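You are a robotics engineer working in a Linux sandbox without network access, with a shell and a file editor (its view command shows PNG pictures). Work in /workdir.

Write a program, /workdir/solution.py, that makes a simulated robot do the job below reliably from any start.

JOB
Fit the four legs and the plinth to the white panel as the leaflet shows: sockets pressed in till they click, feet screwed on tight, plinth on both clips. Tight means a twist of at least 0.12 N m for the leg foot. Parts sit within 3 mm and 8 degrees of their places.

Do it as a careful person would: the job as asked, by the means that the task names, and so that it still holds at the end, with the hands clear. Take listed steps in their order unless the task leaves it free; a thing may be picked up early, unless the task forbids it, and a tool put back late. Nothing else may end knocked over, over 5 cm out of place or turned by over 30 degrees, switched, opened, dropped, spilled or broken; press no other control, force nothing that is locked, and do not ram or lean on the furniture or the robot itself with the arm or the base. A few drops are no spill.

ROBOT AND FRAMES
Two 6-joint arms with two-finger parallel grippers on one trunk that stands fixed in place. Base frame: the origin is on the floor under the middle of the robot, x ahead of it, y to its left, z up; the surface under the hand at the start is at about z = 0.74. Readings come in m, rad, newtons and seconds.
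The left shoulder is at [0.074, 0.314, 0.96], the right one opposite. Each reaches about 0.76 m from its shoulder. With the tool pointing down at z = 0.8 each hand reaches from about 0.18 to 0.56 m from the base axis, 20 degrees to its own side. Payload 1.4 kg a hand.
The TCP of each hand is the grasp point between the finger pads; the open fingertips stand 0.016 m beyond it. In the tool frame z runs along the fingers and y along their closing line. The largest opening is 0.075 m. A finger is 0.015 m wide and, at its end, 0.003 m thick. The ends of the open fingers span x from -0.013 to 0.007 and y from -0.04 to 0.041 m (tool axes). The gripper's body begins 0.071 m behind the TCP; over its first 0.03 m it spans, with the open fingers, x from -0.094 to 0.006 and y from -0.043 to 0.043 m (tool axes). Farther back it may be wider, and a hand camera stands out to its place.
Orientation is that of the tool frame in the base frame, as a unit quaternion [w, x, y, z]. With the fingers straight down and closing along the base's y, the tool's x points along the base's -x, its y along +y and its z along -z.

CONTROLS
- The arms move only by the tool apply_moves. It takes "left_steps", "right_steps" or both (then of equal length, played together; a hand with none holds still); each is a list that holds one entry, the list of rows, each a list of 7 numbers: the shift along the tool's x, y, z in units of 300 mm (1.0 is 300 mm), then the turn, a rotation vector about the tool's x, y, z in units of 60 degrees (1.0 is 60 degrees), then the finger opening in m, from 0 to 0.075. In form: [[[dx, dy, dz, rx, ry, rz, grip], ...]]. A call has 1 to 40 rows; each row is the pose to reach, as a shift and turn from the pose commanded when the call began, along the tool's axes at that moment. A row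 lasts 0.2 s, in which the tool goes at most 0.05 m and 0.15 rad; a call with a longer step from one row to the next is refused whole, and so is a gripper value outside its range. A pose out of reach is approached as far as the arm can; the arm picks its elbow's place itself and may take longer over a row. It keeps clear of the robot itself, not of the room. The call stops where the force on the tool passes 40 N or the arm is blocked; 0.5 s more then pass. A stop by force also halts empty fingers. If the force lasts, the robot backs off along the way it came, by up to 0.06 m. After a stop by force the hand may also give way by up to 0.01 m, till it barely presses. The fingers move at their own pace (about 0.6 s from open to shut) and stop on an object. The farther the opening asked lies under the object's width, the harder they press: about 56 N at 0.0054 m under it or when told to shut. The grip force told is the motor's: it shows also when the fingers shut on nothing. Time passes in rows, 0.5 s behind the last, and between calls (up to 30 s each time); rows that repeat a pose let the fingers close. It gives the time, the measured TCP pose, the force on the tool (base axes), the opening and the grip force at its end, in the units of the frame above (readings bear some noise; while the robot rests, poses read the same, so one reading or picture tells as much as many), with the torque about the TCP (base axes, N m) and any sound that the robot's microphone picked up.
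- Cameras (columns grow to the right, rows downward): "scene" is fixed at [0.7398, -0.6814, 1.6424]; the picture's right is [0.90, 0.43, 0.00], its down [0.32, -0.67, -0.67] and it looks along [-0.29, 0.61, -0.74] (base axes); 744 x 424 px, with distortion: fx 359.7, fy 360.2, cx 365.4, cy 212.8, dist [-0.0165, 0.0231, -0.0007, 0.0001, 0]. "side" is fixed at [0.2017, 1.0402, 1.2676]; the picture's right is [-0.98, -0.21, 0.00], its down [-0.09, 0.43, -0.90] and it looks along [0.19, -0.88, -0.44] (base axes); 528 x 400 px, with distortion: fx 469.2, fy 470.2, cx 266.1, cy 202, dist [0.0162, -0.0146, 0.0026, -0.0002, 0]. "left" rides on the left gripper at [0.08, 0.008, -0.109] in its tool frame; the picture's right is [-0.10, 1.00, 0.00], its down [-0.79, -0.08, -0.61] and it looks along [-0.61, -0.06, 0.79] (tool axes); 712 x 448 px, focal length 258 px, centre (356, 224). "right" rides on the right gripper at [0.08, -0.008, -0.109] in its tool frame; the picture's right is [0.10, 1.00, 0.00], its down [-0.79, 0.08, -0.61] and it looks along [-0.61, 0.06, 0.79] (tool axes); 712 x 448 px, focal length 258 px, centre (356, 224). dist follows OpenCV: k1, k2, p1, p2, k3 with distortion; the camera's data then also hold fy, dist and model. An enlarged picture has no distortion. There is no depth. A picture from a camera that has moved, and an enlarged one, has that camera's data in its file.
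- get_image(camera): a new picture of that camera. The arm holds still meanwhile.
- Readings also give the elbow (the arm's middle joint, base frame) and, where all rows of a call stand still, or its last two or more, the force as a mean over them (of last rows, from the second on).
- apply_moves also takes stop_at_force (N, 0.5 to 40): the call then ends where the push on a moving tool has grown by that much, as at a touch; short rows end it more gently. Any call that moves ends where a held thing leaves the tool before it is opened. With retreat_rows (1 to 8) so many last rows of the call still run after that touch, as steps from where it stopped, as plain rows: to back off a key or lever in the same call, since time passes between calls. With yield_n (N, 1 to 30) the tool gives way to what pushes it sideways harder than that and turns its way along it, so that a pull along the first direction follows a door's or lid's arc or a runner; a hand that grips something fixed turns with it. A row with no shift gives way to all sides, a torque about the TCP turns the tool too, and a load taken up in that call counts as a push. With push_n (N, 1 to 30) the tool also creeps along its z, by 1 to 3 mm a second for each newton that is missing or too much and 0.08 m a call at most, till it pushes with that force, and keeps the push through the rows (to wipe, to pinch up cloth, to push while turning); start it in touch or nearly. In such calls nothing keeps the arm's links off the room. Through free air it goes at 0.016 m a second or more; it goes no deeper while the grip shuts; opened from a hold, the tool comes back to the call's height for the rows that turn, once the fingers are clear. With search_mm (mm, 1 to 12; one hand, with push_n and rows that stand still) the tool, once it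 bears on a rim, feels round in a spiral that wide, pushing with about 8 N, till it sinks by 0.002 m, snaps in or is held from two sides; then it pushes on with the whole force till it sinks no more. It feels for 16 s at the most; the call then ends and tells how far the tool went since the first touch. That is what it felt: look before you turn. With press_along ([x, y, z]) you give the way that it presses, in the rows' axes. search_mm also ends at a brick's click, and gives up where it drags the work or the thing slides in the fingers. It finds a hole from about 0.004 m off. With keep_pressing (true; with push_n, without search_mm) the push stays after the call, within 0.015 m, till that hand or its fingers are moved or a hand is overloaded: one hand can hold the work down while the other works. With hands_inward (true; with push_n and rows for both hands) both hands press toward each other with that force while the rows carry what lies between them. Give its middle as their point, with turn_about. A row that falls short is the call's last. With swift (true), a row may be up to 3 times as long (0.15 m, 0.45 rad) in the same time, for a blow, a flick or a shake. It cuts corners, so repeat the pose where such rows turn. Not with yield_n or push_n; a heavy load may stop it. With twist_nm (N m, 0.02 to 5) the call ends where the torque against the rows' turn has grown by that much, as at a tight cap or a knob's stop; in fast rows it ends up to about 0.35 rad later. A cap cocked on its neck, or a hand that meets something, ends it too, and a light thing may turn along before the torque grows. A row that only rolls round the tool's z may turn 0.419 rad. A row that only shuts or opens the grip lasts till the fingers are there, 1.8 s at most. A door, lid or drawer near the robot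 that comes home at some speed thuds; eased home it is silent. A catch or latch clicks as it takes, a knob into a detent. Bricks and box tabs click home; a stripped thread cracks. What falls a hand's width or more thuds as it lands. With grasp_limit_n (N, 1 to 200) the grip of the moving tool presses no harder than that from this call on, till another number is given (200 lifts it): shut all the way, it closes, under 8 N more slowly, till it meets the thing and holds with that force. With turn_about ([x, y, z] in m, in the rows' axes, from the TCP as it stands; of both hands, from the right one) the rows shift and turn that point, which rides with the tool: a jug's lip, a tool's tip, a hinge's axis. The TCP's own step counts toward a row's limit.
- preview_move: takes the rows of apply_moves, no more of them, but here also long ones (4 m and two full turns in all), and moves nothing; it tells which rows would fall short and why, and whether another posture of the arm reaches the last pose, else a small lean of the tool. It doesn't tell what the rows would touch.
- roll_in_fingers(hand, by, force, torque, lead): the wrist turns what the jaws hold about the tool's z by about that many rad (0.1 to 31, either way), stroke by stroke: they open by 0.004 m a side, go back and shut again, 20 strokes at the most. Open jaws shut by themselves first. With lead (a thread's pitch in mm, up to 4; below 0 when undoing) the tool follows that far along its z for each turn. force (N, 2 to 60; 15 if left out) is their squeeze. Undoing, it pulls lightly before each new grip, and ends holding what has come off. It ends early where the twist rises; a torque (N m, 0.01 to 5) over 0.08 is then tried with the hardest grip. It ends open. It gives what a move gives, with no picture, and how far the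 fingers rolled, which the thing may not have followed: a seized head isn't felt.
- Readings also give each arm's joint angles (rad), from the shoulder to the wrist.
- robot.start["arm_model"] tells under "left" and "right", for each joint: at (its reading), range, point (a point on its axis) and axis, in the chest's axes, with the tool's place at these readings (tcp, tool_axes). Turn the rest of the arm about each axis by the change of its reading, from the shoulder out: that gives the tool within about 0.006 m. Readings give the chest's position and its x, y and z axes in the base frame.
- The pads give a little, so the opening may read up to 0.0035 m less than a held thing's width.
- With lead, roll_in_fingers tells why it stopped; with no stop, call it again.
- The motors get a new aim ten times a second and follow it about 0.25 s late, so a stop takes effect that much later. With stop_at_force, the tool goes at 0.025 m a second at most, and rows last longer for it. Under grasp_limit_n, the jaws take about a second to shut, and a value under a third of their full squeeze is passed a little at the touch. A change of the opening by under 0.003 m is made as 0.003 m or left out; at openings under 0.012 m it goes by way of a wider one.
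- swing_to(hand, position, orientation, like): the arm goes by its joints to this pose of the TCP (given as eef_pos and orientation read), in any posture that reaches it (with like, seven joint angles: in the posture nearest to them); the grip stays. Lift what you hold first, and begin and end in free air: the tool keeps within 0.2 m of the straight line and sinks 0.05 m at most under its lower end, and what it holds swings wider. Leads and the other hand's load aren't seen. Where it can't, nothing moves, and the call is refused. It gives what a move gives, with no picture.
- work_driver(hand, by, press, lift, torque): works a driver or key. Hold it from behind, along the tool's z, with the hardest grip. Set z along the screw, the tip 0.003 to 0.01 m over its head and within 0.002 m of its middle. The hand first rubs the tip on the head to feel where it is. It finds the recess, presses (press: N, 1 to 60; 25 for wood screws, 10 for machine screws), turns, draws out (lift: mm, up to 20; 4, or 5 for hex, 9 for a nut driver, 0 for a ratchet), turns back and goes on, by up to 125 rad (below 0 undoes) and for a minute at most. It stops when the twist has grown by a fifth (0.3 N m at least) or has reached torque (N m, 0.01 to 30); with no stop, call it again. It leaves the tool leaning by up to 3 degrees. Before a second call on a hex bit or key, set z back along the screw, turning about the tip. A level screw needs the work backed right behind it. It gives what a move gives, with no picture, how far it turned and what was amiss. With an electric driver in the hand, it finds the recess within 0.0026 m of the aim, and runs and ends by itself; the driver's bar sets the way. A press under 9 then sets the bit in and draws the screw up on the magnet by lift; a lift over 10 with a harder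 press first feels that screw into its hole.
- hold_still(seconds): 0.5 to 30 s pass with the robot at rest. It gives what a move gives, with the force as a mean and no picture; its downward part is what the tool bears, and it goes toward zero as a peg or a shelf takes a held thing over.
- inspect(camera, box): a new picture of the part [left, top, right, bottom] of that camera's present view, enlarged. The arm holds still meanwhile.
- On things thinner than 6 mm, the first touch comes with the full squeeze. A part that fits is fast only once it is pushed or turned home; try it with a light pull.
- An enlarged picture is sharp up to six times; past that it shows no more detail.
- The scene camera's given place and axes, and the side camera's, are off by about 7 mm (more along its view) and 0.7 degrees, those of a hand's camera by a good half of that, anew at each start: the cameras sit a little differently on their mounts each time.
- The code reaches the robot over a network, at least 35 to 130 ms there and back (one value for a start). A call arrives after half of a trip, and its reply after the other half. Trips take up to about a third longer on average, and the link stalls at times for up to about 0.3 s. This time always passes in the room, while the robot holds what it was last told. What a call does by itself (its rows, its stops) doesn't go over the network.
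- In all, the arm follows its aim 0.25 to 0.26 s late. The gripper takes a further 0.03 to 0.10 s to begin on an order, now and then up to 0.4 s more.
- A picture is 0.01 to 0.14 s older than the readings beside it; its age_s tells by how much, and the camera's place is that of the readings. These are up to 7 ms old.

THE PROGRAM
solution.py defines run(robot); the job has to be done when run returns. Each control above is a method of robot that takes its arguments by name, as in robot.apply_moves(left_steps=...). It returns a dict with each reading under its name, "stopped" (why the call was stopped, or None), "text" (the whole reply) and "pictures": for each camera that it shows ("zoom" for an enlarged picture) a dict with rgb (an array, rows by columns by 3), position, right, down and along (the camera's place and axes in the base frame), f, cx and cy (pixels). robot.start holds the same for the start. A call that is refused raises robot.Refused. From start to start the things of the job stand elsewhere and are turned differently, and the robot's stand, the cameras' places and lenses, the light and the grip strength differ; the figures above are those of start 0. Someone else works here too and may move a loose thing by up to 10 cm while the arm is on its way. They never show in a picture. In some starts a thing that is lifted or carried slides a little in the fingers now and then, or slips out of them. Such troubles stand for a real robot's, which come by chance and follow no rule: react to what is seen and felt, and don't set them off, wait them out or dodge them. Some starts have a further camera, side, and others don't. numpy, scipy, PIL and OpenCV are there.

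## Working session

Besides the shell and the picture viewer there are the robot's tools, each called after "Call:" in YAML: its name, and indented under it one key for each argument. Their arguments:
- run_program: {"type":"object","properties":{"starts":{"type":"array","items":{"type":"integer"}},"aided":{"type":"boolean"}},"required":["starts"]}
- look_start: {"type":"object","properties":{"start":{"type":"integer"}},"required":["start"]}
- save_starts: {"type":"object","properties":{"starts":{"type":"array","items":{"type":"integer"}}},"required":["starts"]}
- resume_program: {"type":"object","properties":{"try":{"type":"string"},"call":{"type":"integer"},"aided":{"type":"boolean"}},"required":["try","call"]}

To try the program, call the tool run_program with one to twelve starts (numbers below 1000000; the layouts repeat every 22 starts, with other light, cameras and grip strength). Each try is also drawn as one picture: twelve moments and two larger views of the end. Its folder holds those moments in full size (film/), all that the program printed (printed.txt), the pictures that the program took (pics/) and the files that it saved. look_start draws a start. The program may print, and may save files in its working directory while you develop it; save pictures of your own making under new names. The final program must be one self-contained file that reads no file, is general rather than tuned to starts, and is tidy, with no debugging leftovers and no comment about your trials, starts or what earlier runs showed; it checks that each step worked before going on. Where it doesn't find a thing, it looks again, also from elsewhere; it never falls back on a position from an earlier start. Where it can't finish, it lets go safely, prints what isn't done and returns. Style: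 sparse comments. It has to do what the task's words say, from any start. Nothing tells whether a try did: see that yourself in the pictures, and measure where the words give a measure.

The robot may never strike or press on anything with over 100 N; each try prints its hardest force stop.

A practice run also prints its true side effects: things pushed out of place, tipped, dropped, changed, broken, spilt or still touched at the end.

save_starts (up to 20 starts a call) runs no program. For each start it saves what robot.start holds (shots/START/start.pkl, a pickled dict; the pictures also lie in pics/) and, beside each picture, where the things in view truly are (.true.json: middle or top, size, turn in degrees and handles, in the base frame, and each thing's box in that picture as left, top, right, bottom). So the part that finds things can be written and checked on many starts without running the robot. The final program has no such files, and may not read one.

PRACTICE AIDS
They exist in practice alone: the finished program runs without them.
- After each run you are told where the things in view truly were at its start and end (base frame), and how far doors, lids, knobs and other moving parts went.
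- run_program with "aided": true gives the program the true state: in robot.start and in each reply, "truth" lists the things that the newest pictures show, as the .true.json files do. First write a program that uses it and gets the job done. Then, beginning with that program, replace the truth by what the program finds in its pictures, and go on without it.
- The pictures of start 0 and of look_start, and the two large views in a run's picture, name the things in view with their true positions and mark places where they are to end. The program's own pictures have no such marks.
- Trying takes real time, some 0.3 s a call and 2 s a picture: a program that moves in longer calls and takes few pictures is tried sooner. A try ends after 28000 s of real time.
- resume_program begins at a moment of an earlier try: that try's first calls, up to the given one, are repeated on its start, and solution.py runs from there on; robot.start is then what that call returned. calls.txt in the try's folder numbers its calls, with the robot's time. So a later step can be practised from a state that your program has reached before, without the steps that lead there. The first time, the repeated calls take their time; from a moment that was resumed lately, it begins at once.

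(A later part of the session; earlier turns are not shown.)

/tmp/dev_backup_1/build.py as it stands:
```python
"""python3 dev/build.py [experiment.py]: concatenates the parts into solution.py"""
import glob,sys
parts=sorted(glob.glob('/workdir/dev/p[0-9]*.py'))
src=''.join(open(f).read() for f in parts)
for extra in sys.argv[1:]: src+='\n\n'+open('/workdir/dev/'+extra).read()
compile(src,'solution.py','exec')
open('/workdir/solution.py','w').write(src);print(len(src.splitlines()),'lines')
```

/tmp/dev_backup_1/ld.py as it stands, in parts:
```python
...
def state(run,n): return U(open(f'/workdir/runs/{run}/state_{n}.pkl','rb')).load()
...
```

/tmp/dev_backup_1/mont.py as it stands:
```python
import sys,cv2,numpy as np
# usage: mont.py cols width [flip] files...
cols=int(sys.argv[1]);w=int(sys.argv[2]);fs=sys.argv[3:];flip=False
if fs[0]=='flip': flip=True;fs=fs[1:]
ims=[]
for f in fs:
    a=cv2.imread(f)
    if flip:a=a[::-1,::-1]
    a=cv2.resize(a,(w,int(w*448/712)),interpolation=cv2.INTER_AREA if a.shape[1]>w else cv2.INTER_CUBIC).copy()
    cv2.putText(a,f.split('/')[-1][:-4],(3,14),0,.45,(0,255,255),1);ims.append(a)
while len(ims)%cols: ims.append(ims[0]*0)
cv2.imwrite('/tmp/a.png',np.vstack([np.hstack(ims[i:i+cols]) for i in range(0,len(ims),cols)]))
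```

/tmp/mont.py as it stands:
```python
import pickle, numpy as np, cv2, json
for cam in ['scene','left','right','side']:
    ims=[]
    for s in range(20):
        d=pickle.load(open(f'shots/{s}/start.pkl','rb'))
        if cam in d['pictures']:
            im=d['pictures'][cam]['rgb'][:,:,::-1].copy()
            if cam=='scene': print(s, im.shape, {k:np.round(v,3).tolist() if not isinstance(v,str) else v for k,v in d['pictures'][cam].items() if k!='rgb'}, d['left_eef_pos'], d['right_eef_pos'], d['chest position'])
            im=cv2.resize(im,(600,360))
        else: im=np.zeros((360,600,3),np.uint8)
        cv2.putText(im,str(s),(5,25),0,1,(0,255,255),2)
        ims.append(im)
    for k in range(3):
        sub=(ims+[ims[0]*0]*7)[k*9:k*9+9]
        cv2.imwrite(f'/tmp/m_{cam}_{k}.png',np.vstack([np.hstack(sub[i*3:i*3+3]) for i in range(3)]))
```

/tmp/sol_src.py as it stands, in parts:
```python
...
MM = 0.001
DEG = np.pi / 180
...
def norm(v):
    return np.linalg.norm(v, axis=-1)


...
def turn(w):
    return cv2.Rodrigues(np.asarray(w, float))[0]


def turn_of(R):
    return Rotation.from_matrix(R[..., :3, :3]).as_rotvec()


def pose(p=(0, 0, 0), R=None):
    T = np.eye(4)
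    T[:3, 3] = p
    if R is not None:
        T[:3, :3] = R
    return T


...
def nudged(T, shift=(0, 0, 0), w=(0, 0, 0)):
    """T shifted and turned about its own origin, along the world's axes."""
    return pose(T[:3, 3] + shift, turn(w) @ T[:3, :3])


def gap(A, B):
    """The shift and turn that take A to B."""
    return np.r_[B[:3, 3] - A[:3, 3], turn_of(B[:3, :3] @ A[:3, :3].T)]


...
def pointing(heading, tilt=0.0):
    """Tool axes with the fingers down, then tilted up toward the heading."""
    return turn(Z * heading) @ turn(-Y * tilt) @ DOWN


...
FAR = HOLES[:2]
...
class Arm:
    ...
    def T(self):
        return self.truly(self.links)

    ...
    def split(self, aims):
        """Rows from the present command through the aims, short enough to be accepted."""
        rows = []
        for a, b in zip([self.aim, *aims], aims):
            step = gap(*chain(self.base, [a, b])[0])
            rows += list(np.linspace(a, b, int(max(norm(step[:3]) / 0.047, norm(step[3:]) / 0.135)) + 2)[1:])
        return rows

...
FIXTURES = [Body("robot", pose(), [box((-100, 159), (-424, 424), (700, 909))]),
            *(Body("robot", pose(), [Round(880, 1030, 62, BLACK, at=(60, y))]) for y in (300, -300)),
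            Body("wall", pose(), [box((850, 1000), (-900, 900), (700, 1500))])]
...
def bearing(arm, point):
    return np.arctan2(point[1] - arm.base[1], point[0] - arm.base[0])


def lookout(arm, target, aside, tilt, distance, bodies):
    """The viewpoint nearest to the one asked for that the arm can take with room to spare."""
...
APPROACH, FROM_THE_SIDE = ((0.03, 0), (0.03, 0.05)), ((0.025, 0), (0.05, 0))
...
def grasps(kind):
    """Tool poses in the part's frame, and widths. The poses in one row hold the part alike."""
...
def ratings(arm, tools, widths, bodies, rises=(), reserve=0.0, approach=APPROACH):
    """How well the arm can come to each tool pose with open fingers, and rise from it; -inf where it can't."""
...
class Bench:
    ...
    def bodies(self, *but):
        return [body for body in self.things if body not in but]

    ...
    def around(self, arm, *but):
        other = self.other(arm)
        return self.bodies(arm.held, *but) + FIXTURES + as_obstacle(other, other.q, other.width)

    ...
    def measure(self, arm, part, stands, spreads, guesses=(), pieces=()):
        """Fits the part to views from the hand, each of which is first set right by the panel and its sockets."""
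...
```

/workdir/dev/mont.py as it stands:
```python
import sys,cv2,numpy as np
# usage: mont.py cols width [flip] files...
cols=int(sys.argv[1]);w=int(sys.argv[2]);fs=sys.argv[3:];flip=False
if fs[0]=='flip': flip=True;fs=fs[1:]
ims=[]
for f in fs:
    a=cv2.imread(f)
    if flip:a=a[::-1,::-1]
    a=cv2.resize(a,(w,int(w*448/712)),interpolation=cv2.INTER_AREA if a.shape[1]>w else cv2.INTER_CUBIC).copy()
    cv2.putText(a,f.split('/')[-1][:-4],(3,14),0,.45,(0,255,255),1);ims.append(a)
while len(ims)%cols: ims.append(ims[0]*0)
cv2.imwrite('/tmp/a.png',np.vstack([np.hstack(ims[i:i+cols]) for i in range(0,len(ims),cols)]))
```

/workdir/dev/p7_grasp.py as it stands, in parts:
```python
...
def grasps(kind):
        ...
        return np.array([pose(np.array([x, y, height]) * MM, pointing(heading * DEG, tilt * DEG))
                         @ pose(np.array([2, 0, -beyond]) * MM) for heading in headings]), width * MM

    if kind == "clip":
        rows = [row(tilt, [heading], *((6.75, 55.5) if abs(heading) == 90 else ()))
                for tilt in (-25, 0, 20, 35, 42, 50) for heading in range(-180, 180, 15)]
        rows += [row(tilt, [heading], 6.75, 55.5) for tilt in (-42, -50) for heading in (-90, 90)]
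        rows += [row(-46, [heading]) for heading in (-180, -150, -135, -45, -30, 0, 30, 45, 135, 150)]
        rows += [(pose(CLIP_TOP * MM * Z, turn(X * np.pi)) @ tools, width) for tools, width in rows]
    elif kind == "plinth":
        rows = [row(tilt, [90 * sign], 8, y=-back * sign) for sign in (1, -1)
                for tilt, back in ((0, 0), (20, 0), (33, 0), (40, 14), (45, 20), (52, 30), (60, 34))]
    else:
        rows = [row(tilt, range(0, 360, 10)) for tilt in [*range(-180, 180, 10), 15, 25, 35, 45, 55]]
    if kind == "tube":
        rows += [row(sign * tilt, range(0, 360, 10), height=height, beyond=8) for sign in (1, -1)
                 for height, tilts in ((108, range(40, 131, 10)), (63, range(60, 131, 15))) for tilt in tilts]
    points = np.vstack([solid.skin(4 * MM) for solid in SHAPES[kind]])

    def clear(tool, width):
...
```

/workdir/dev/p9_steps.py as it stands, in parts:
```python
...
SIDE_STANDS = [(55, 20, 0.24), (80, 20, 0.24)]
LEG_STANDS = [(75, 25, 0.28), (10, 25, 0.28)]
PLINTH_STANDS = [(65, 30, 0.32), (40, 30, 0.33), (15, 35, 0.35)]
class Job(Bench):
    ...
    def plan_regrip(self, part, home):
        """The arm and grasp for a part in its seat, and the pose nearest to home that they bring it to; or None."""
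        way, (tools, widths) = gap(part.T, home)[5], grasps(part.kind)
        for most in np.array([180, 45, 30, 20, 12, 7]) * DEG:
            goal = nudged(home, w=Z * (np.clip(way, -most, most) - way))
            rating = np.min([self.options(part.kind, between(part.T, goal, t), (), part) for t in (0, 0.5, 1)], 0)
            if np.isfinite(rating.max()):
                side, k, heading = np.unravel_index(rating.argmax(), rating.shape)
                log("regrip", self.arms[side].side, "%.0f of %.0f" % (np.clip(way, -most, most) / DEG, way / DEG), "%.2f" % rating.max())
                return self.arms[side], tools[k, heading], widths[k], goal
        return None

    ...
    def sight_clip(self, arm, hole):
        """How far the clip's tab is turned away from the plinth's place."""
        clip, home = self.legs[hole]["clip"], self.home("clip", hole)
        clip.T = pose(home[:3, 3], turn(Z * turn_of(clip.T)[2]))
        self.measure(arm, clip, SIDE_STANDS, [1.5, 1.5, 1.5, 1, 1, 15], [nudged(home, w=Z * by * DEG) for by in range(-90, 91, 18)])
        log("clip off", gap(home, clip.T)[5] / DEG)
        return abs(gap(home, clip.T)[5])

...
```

```bash
cd /workdir; python3 dev/mont.py 4 490 runs/065_start33/v{110,111,116,117,122,123,158,159}_measure.jpg runs/065_start34/v{114,115,117,118,123,124,126,127}_measure.jpg
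```

```text
(no output)
```

View /tmp/a.png

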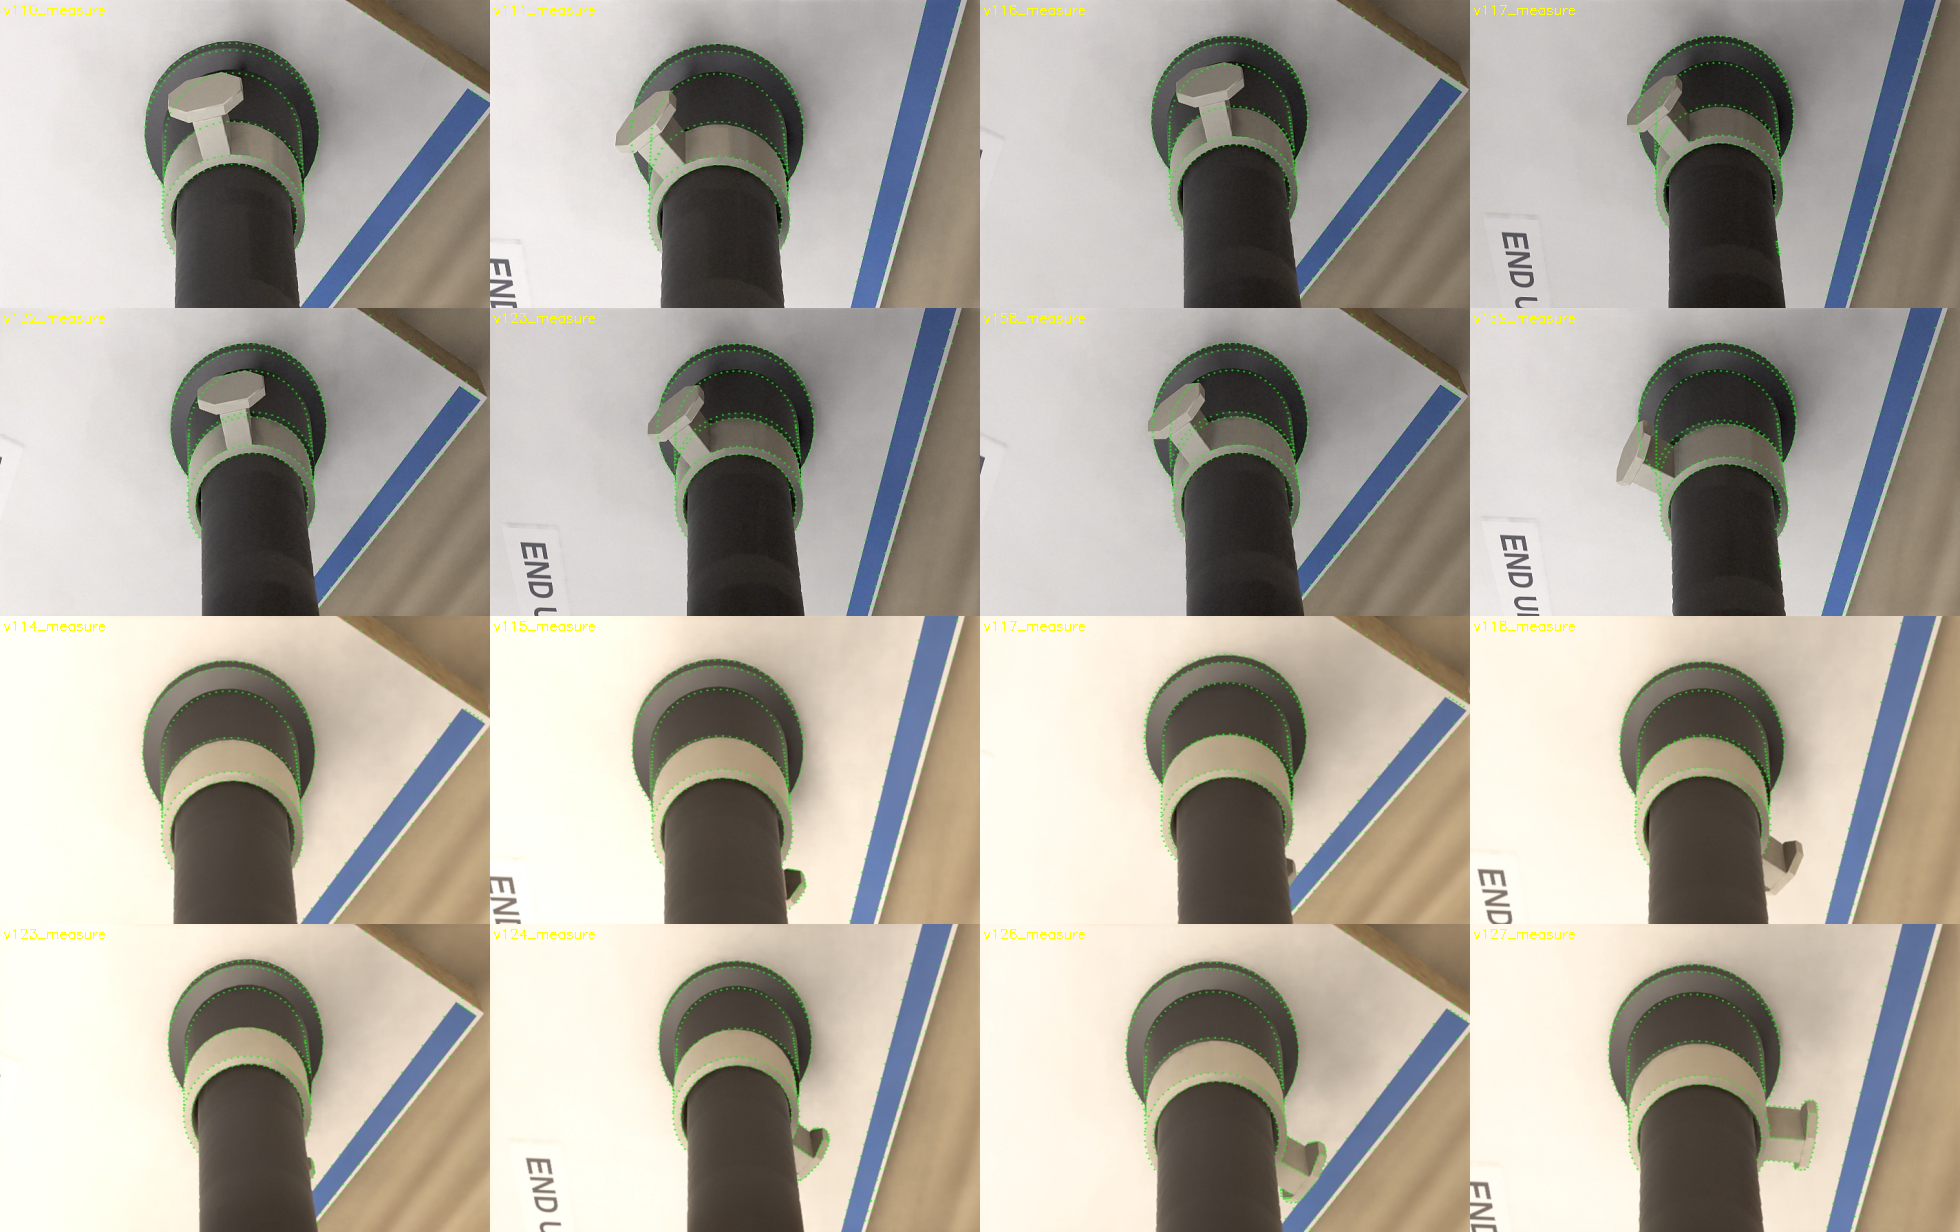

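```bash
cd /workdir; dev/LL 065_start41 150 | sed -n '/##### fit_plinth/,$p' | grep -v "^measure" | sed -E 's/(\.[0-9]{2})[0-9]+/\1/g; s/ +/ /g' | head -60; ls runs/065_start41/*fault*
```

```text
##### fit_plinth None t2249 t2239
clip off -3.38
regrip right 3 of 3 1.42
regrip right 3 of 3 1.42
route 0.00 0.01 10
relook clip 0.87 38 [-3.9 1.4 -0.2 0.7 -1.4 0.7]
grasp miss [-0.3 1. 1.2 9.5 -0.9 2.9] open 0.07
 width 0.05 0.05
route -0.00 0.00 3
clip off -0.09
clip off -0.27
plinth grasp right 4 2.45 2.08
relook plinth 0.76 117 [ 0.4 -0.3 -0. -5.2 0.3 1.8]
grasp miss [-1.2 0.4 -0.9 2.1 5.5 0.1] open 0.04
 width 0.01 0.01
 #1427 t2331 apply_moves stopped in row 7 (right hand): the held thing left the tool; the commanded pose is now the measured one
!!!!! a part slipped out of the fingers
panel 0.99 600 [-0.3 -0.9 0.2 1.1 1.1 -1.1]
leaflet 0.91
stock [] [ 0.49 -0.49 0.81]
##### fit_plinth None t2377 t2412
clip off -0.24
clip off -0.39
plinth grasp right 3 1.76 2.07
relook plinth 0.91 130 [-0.9 -1.2 0.3 2.4 14.5 4.7]
grasp miss [-0.5 0.7 -0.4 2.7 2.5 1.7] open 0.04
 width 0.01 0.01
weigh 5.03 [ 0. -6.7 -2.1 0.4 -10.8 4. ] [ 1. -1. -1. 1. 1. -1.]
weigh 5.09 [-1.1 -5. -0.8 1.3 -4. 1.8] [ 1. -1. -1. 1. 1. 1.]
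carry 0.01
weigh 5.70 [ 0.9 -7.6 -1.1 2.5 -4.1 5.5] [ 1. -1. 1. -1. -1. -1.]
plinth off [18.51 -3.79 31.80] [0.93 0.00 0.14]
 lowered [-2.8 -0.5 15.5] [-3.7 -0.4 -3.3]
plinth off [-2.11 -1.47 12.18] [-0.32 1.04 -0.29]
 lowered [-0.1 -0.2 0.5] [-5.1 -1.2 -2.8]
 stood [-0.1 2.5 2.4] [-3.3 0. 3.9]
plinth off [-1.25 -1.60 1.66] [ 0.58 -0.21 0.31 ]
clip off -0.35
 head [ -2.11 -98.12 30.47]
clip off 0.98
 head [ -1.83 102.31 28.90]
plinth grasp right 4 2.07 2.07
relook plinth 0.89 133 [-0.6 1.2 -3.6 -2. 3.5 -0.6]
grasp miss [ 0.4 -0.1 0.9 3.3 -0.5 1.2] open 0.04
 width 0.01 0.01
plinth off [ 2.20 3.45 13.82] [ 1.18 -1.17 0.15]
 lowered [1.2 1.2 1.2] [-11.6 -1.1 -1.8]
 stood [1.1 4. 3.4] [-2.8 -0.8 6.5]
plinth off [2.10 0.02 1.92] [ 0.60 -0.55 0.25]
clip off -0.40
 head [ -3.92 -100.37 30.77]
clip off 1.00
 head [ -3.57 101.43 28.57]
runs/065_start41/v133_fault.jpg
```

```bash
cd /workdir/dev; grep "checkpoint\|#####" ../runs/065_start33/log.txt | sed -n '/check_leg/,$p' | head -12; cat > t20.py <<'EOF'
exec(open('ld.py').read())
import sys,re
def log(*a): pass
from multiprocessing import Pool
def one(a):
    run,hole=a
    L=open(f'/workdir/runs/{run}/log.txt').read()
    n=int(re.findall(r'checkpoint (\d+) check_leg',L)[3]);B=state(run,n)[0];B.failed=[]
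    clip,home=B.legs[hole]['clip'],B.home('clip',hole);out=[]
    for off in range(-165,181,30):
        clip.T=nudged(home,w=Z*off*DEG);p=B.plan_regrip(clip,home)
        out.append('%d:%s'%(off,'--' if not p else p[0].side[0]+'%.0f'%(abs(gap(clip.T,p[3])[5])/DEG)))
    return run,hole,' '.join(out)
for r in Pool(2).map(one,[(f'065_start{s}',h) for s in (33,34,41,32) for h in FAR]): print(*r)
EOF
time python3 t20.py
```

```text
##### check_leg (65, -100) t1865 t1816
== checkpoint 1175 check_leg
##### check_leg (65, 100) t1874 t1884
== checkpoint 1186 check_leg
##### check_leg (-95, -100) t1900 t1890
== checkpoint 1197 check_leg
##### check_leg (-95, 100) t1906 t1915
== checkpoint 1208 check_leg
##### fit_plinth None t1932 t1921
== checkpoint 1241 fault
== checkpoint 1312 stock
##### fit_plinth None t2020 t2057
065_start33 (65, -100) -165:r20 -135:r12 -105:r20 -75:r20 -45:r20 -15:r15 15:r15 45:-- 75:r20 105:r12 135:r20 165:r20
065_start33 (65, 100) -165:l7 -135:l20 -105:l20 -75:l20 -45:l20 -15:-- 15:l15 45:l20 75:l20 105:l20 135:l20 165:l20
065_start34 (65, -100) -165:r30 -135:r12 -105:r30 -75:r30 -45:r30 -15:r15 15:r15 45:r30 75:r20 105:r30 135:r30 165:r30
065_start34 (65, 100) -165:l30 -135:l30 -105:l30 -75:l30 -45:l30 -15:l15 15:l15 45:l30 75:l30 105:l30 135:l30 165:l30
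065_start41 (65, -100) -165:r30 -135:r12 -105:r30 -75:r30 -45:r30 -15:r15 15:r15 45:r30 75:r30 105:r30 135:r30 165:r30
065_start41 (65, 100) -165:r12 -135:-- -105:r12 -75:r12 -45:r12 -15:-- 15:l12 45:l12 75:l12 105:l7 135:l12 165:--
065_start32 (65, -100) -165:r20 -135:r12 -105:r12 -75:r12 -45:r12 -15:r15 15:r15 45:r12 75:r20 105:r20 135:r20 165:r20
065_start32 (65, 100) -165:l12 -135:l12 -105:l12 -75:l12 -45:l12 -15:-- 15:l15 45:l12 75:l12 105:l12 135:-- 165:--
real	0m19.436s
user	0m32.724s
sys	0m1.459s
```

```bash
cd /workdir/dev; cat > t21.py <<'EOF'
exec(open('ld.py').read())
import sys,re
def log(*a): pass
def load(run):
    L=open(f'/workdir/runs/{run}/log.txt').read()
    n=int(re.findall(r'checkpoint (\d+) check_leg',L)[3]);B=state(run,n)[0];B.failed=[];return B
if __name__=='__main__':
  for run,hole in (('065_start41',FAR[1]),('065_start33',FAR[1]),('065_start33',FAR[0])):
    B=load(run);clip,home=B.legs[hole]['clip'],B.home('clip',hole);arm=B.arms[hole[1]<0]
    print(run,hole,home[:3,3].round(3),'bearing %.0f'%((bearing(arm,home[:3,3])-turn_of(home)[2])/DEG),'reach %.3f'%norm((home[:3,3]-arm.base)[:2]))
    for height,beyond in ((13,9),(13,12)):
      for tilt in (-70,-60,-50,-42,35,42,50,58,66):
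        tools=np.array([[pose(height*MM*Z,pointing(h*DEG,tilt*DEG))@pose(np.array([2,0,-beyond])*MM) for h in range(-180,180,5)]])
        r=ratings(arm,home@tools,0.042,B.bodies(clip)+FIXTURES,())[0]
        r2=ratings(arm,home@tools,0.042,B.bodies(clip)+FIXTURES,(),0,FROM_THE_SIDE)[0]
        r3=ratings(arm,home@tools,0.042,[],(),0,FROM_THE_SIDE)[0]
        if np.isfinite(r3).any(): print(beyond,'%3d'%tilt,''.join('#' if np.isfinite(a) else 's' if np.isfinite(b) else '.' if np.isfinite(c) else ' ' for a,b,c in zip(r,r2,r3)))
  t,w=grasps('clip');up=[(round(np.arccos(-T[0,2,2])/DEG),round(np.arctan2(T[0,1,2],T[0,0,2])/DEG)) for T in t if T[0,2,2]<0]
  for tilt in (42,46,50): print(tilt,sorted(h for a,h in up if a==tilt))
EOF
python3 t21.py
```

```text
065_start41 (65, 100) [ 0.502 -0.002  0.79 ] bearing -25 reach 0.535
9 -70         ..                                           #.                 
9 -60        ...                                           ##                 
9 -50        ###.                                         ###                 
9 -42        ####                                         ###                 
9  35                 ...............................                         
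9  42                 ...............................                         
9  50                 ...............................                         
9  58                 ...............................                         
9  66                  ####.........................                          
12 -70         ..                                           #.                 
12 -60        ...                                           ##                 
12 -50        #...                                         ###                 
12 -42        ####                                         ###                 
12  35                 ...............................                         
12  42                 ...............................                         
12  50                 ...............................                         
12  58                 s###############.........######                         
12  66                  ####.........................                          
065_start33 (65, 100) [0.503 0.145 0.79 ] bearing -11 reach 0.470
9 -70           ...                                          ...              
9 -60           ....                                        #####             
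9 -50           .....                                      s#####             
9 -42           ##...                                      ######             
9  35                 .....................................                   
9  42                 ....................................                    
9  50                   .................................                     
9  58                   ................................                      
9  66                    #.............................                       
12 -70           ...                                          ...              
12 -60           ....                                        #####             
12 -50           .....                                       #####             
12 -42           ##...                                      ######             
12  35                 ....................................                    
12  42                  ...................................                    
12  50                   .................................                     
12  58                   ##############.........########.                      
12  66                    #.............................                       
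065_start33 (65, -100) [ 0.474 -0.053  0.79 ] bearing 39 reach 0.482
9 -70                      ..                                          ....   
9 -60                     ....                                        .....   
9 -50                     #####                                       ..#s..  
9 -42                     ######                                     ####...  
9  35                           .....................................         
9  42                            ...................................          
9  50                             .................................           
9  58                              ................................           
9  66                               ............######............            
12 -70                      ..                                          ....   
12 -60                     ....                                        .....   
12 -50                     #####                                       ......  
12 -42                     #####s                                     ####...  
12  35                           .....................................         
12  42                            ...................................          
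12  50                             .................................           
12  58                             ####.........####################           
12  66                               ............######............            
42 [-180, -165, -150, -135, -90, -90, -45, -30, -15, 0, 15, 30, 45, 90, 90, 135, 150, 165]
46 [-45, -30, 0, 30, 45, 180]
50 [-180, -165, -150, -90, -90, -45, -30, -15, 0, 15, 30, 45, 90, 90, 150, 165]
```

```bash
cd /workdir/dev; cat > t22.py <<'EOF'
exec(open('t21.py').read().split("if __name__")[0])
for run,hole in (('065_start41',FAR[1]),('065_start33',FAR[0])):
    B=load(run);clip,home=B.legs[hole]['clip'],B.home('clip',hole);arm=B.arms[hole[1]<0]
    print(run,hole)
    for height,beyond in ((13,11),(13,13),(10,13),(15,13)):
      row=[]
      for tilt in (52,54,56,58,60,62,64):
        tools=np.array([[pose(height*MM*Z,pointing(h*DEG,tilt*DEG))@pose(np.array([2,0,-beyond])*MM) for h in range(-180,180,5)]])
        r=ratings(arm,home@tools,0.042,B.bodies(clip)+FIXTURES,())[0]
        row.append('%d: %2d %5.2f'%(tilt,np.isfinite(r).sum(),r.max()))
      print(height,beyond,' | '.join(row))
EOF
python3 t22.py
```

```text
065_start41 (65, 100)
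13 11 52:  0  -inf | 54:  0  -inf | 56:  0  -inf | 58: 21  0.92 | 60: 21  1.35 | 62: 20  1.61 | 64:  4  0.92
13 13 52:  0  -inf | 54:  0  -inf | 56: 23  0.85 | 58: 20  1.18 | 60: 20  1.60 | 62: 20  1.72 | 64:  4  0.97
10 13 52:  0  -inf | 54:  0  -inf | 56:  0  -inf | 58: 21  1.15 | 60: 21  1.60 | 62: 18  1.35 | 64:  4  0.86
15 13 52: 24  1.14 | 54: 22  1.01 | 56: 22  1.02 | 58: 20  1.30 | 60: 20  1.64 | 62: 20  1.86 | 64: 18  1.46
065_start33 (65, -100)
13 11 52:  0  -inf | 54:  0  -inf | 56:  0  -inf | 58: 24  0.94 | 60: 22  1.43 | 62: 10  1.75 | 64:  6  1.72
13 13 52:  0  -inf | 54:  0  -inf | 56: 26  0.88 | 58: 23  1.21 | 60: 22  1.68 | 62: 10  1.80 | 64:  6  1.76
10 13 52:  0  -inf | 54:  0  -inf | 56:  0  -inf | 58: 24  1.18 | 60: 22  1.68 | 62:  8  1.70 | 64:  6  1.66
15 13 52: 28  1.17 | 54: 26  1.04 | 56: 26  1.05 | 58: 23  1.33 | 60: 22  1.72 | 62: 22  1.95 | 64:  8  1.90
```

```bash
cd /workdir/dev; python3 - <<'EOF'
def sub(f,a,b,n=1):
    s=open(f).read();assert s.count(a)==n,(f,a,s.count(a));open(f,'w').write(s.replace(a,b))
sub('p7_grasp.py','''turn(X * np.pi)) @ tools, width) for tools, width in rows]
''','''turn(X * np.pi)) @ tools, width) for tools, width in rows]
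        rows += [row(61, [heading], *((6.75, 55.5) if abs(heading) == 90 else ()), height=14.5, beyond=12)
                 for heading in range(-180, 180, 10)]
''')
sub('p9_steps.py','np.array([180, 45, 30, 20, 12, 7])','np.array([75, 50, 30, 20, 12, 7])')
sub('p9_steps.py','''        clip.T = pose(home[:3, 3], turn(Z * turn_of(clip.T)[2]))
        self.measure(arm, clip, SIDE_STANDS, [1.5, 1.5, 1.5, 1, 1, 15], [nudged(home, w=Z * by * DEG) for by in range(-90, 91, 18)])
        log("clip off", gap(home, clip.T)[5] / DEG)
        return''','''        guesses = [nudged(home, w=Z * by * DEG) for by in range(0, 360, 18)]
        for stands in (SIDE_STANDS, STANDS_ROUND):
            clip.T = pose(home[:3, 3], turn(Z * turn_of(clip.T)[2]))
            self.measure(arm, clip, stands, [1.5, 1.5, 1.5, 1, 1, 15], guesses)
            log("clip off", gap(home, clip.T)[5] / DEG)
            if abs(gap(home, clip.T)[5]) < 15 * DEG:
                break
        return''')
sub('p9_steps.py','''LEG_STANDS =''','''STANDS_ROUND = [(85, 20, 0.24), (50, 20, 0.24), (15, 20, 0.24), (-20, 20, 0.24)]
LEG_STANDS =''')
EOF
python3 build.py h.py; sed -i 's/range(-165,181,30)/range(-175,181,12)/; s/%d:%s.%(off,/%s'"'"'%(/' t20.py; time python3 t20.py; python3 - <<'EOF'
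exec(open('/workdir/dev/t21.py').read().split("if __name__")[0])
t,w=grasps('clip');print(len(t),sorted(round(np.arctan2(T[0,1,2],T[0,0,2])/DEG) for T in t if round(np.arccos(-T[0,2,2])/DEG)==61))
for s in (33,34,41,32):
  B=load(f'065_start{s}')
  for hole in FAR:
    c=B.legs[hole]['clip'];arm=B.arms[hole[1]<0]
    print(s,hole,[lookout(arm,c.middle,(turn_of(B.panel.T)[2]-bearing(arm,c.middle))/DEG-arm.sign*h,t,d,B.around(arm)) is not None for h,t,d in STANDS_ROUND],end=' ')
  print()
EOF
```

```text
2713 lines
065_start33 (65, -100) r75 r75 r75 r75 r75 r75 r50 r50 l30 r67 r55 l43 l31 r19 l7 r5 r17 l29 r41 r53 r65 r75 r75 r75 r75 r75 r75 r75 r75 r75
065_start33 (65, 100) r75 r50 r30 l50 r75 r75 l50 l50 l50 l50 l55 l43 r31 r19 r7 r5 r17 r29 r41 l53 l65 r75 r75 r75 l50 l50 r75 r75 r75 l50
065_start34 (65, -100) r75 r75 r75 l75 r75 r75 l75 l75 l75 r67 r55 l43 r31 r19 l7 r5 r17 r29 r41 r53 r65 r75 r75 r75 r75 l75 r75 r75 r75 r75
065_start34 (65, 100) r75 r75 r75 l50 r75 r75 l50 l50 l50 l50 l55 l43 r31 r19 r7 r5 r17 r29 r41 l53 l65 r75 r75 r75 r75 r75 r75 r75 r75 r75
065_start41 (65, -100) r75 r50 r50 r50 r50 l50 r50 l30 l30 r67 r55 l43 l31 l19 l7 l5 l17 l29 r41 r53 r65 r50 r75 r75 r50 r50 r50 r75 r75 r50
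065_start41 (65, 100) r75 r75 r75 l75 r75 r75 l50 l50 l75 l67 l55 l43 r31 r19 r7 r5 r17 r29 r41 l53 l65 r75 r75 r75 r75 l50 r75 r75 r75 r75
065_start32 (65, -100) r75 r75 r75 r75 r75 r75 r50 r50 l30 r67 r55 l43 l31 l19 l7 l5 l17 l29 r41 r53 r65 r75 r75 r75 r75 r75 r75 r75 r75 r50
065_start32 (65, 100) r75 r75 r75 l50 r75 r75 l50 l50 l50 l50 l55 l43 r31 r19 r7 r5 r17 r29 r41 l53 l65 r75 r75 r75 r75 r75 r75 r75 r75 r75
226 [-180, -170, -160, -150, -90, -60, -50, -40, -30, -20, -10, 0, 10, 20, 30, 40, 50, 60, 90, 150, 160, 170]
33 (65, -100) [True, True, True, True] 33 (65, 100) [True, True, True, True] 
34 (65, -100) [True, True, True, True] 34 (65, 100) [True, True, True, True] 
41 (65, -100) [True, True, True, True] 41 (65, 100) [True, True, True, True] 
32 (65, -100) [True, True, True, True] 32 (65, 100) [True, True, True, True] 
real	0m21.427s
user	0m37.333s
sys	0m1.871s
```

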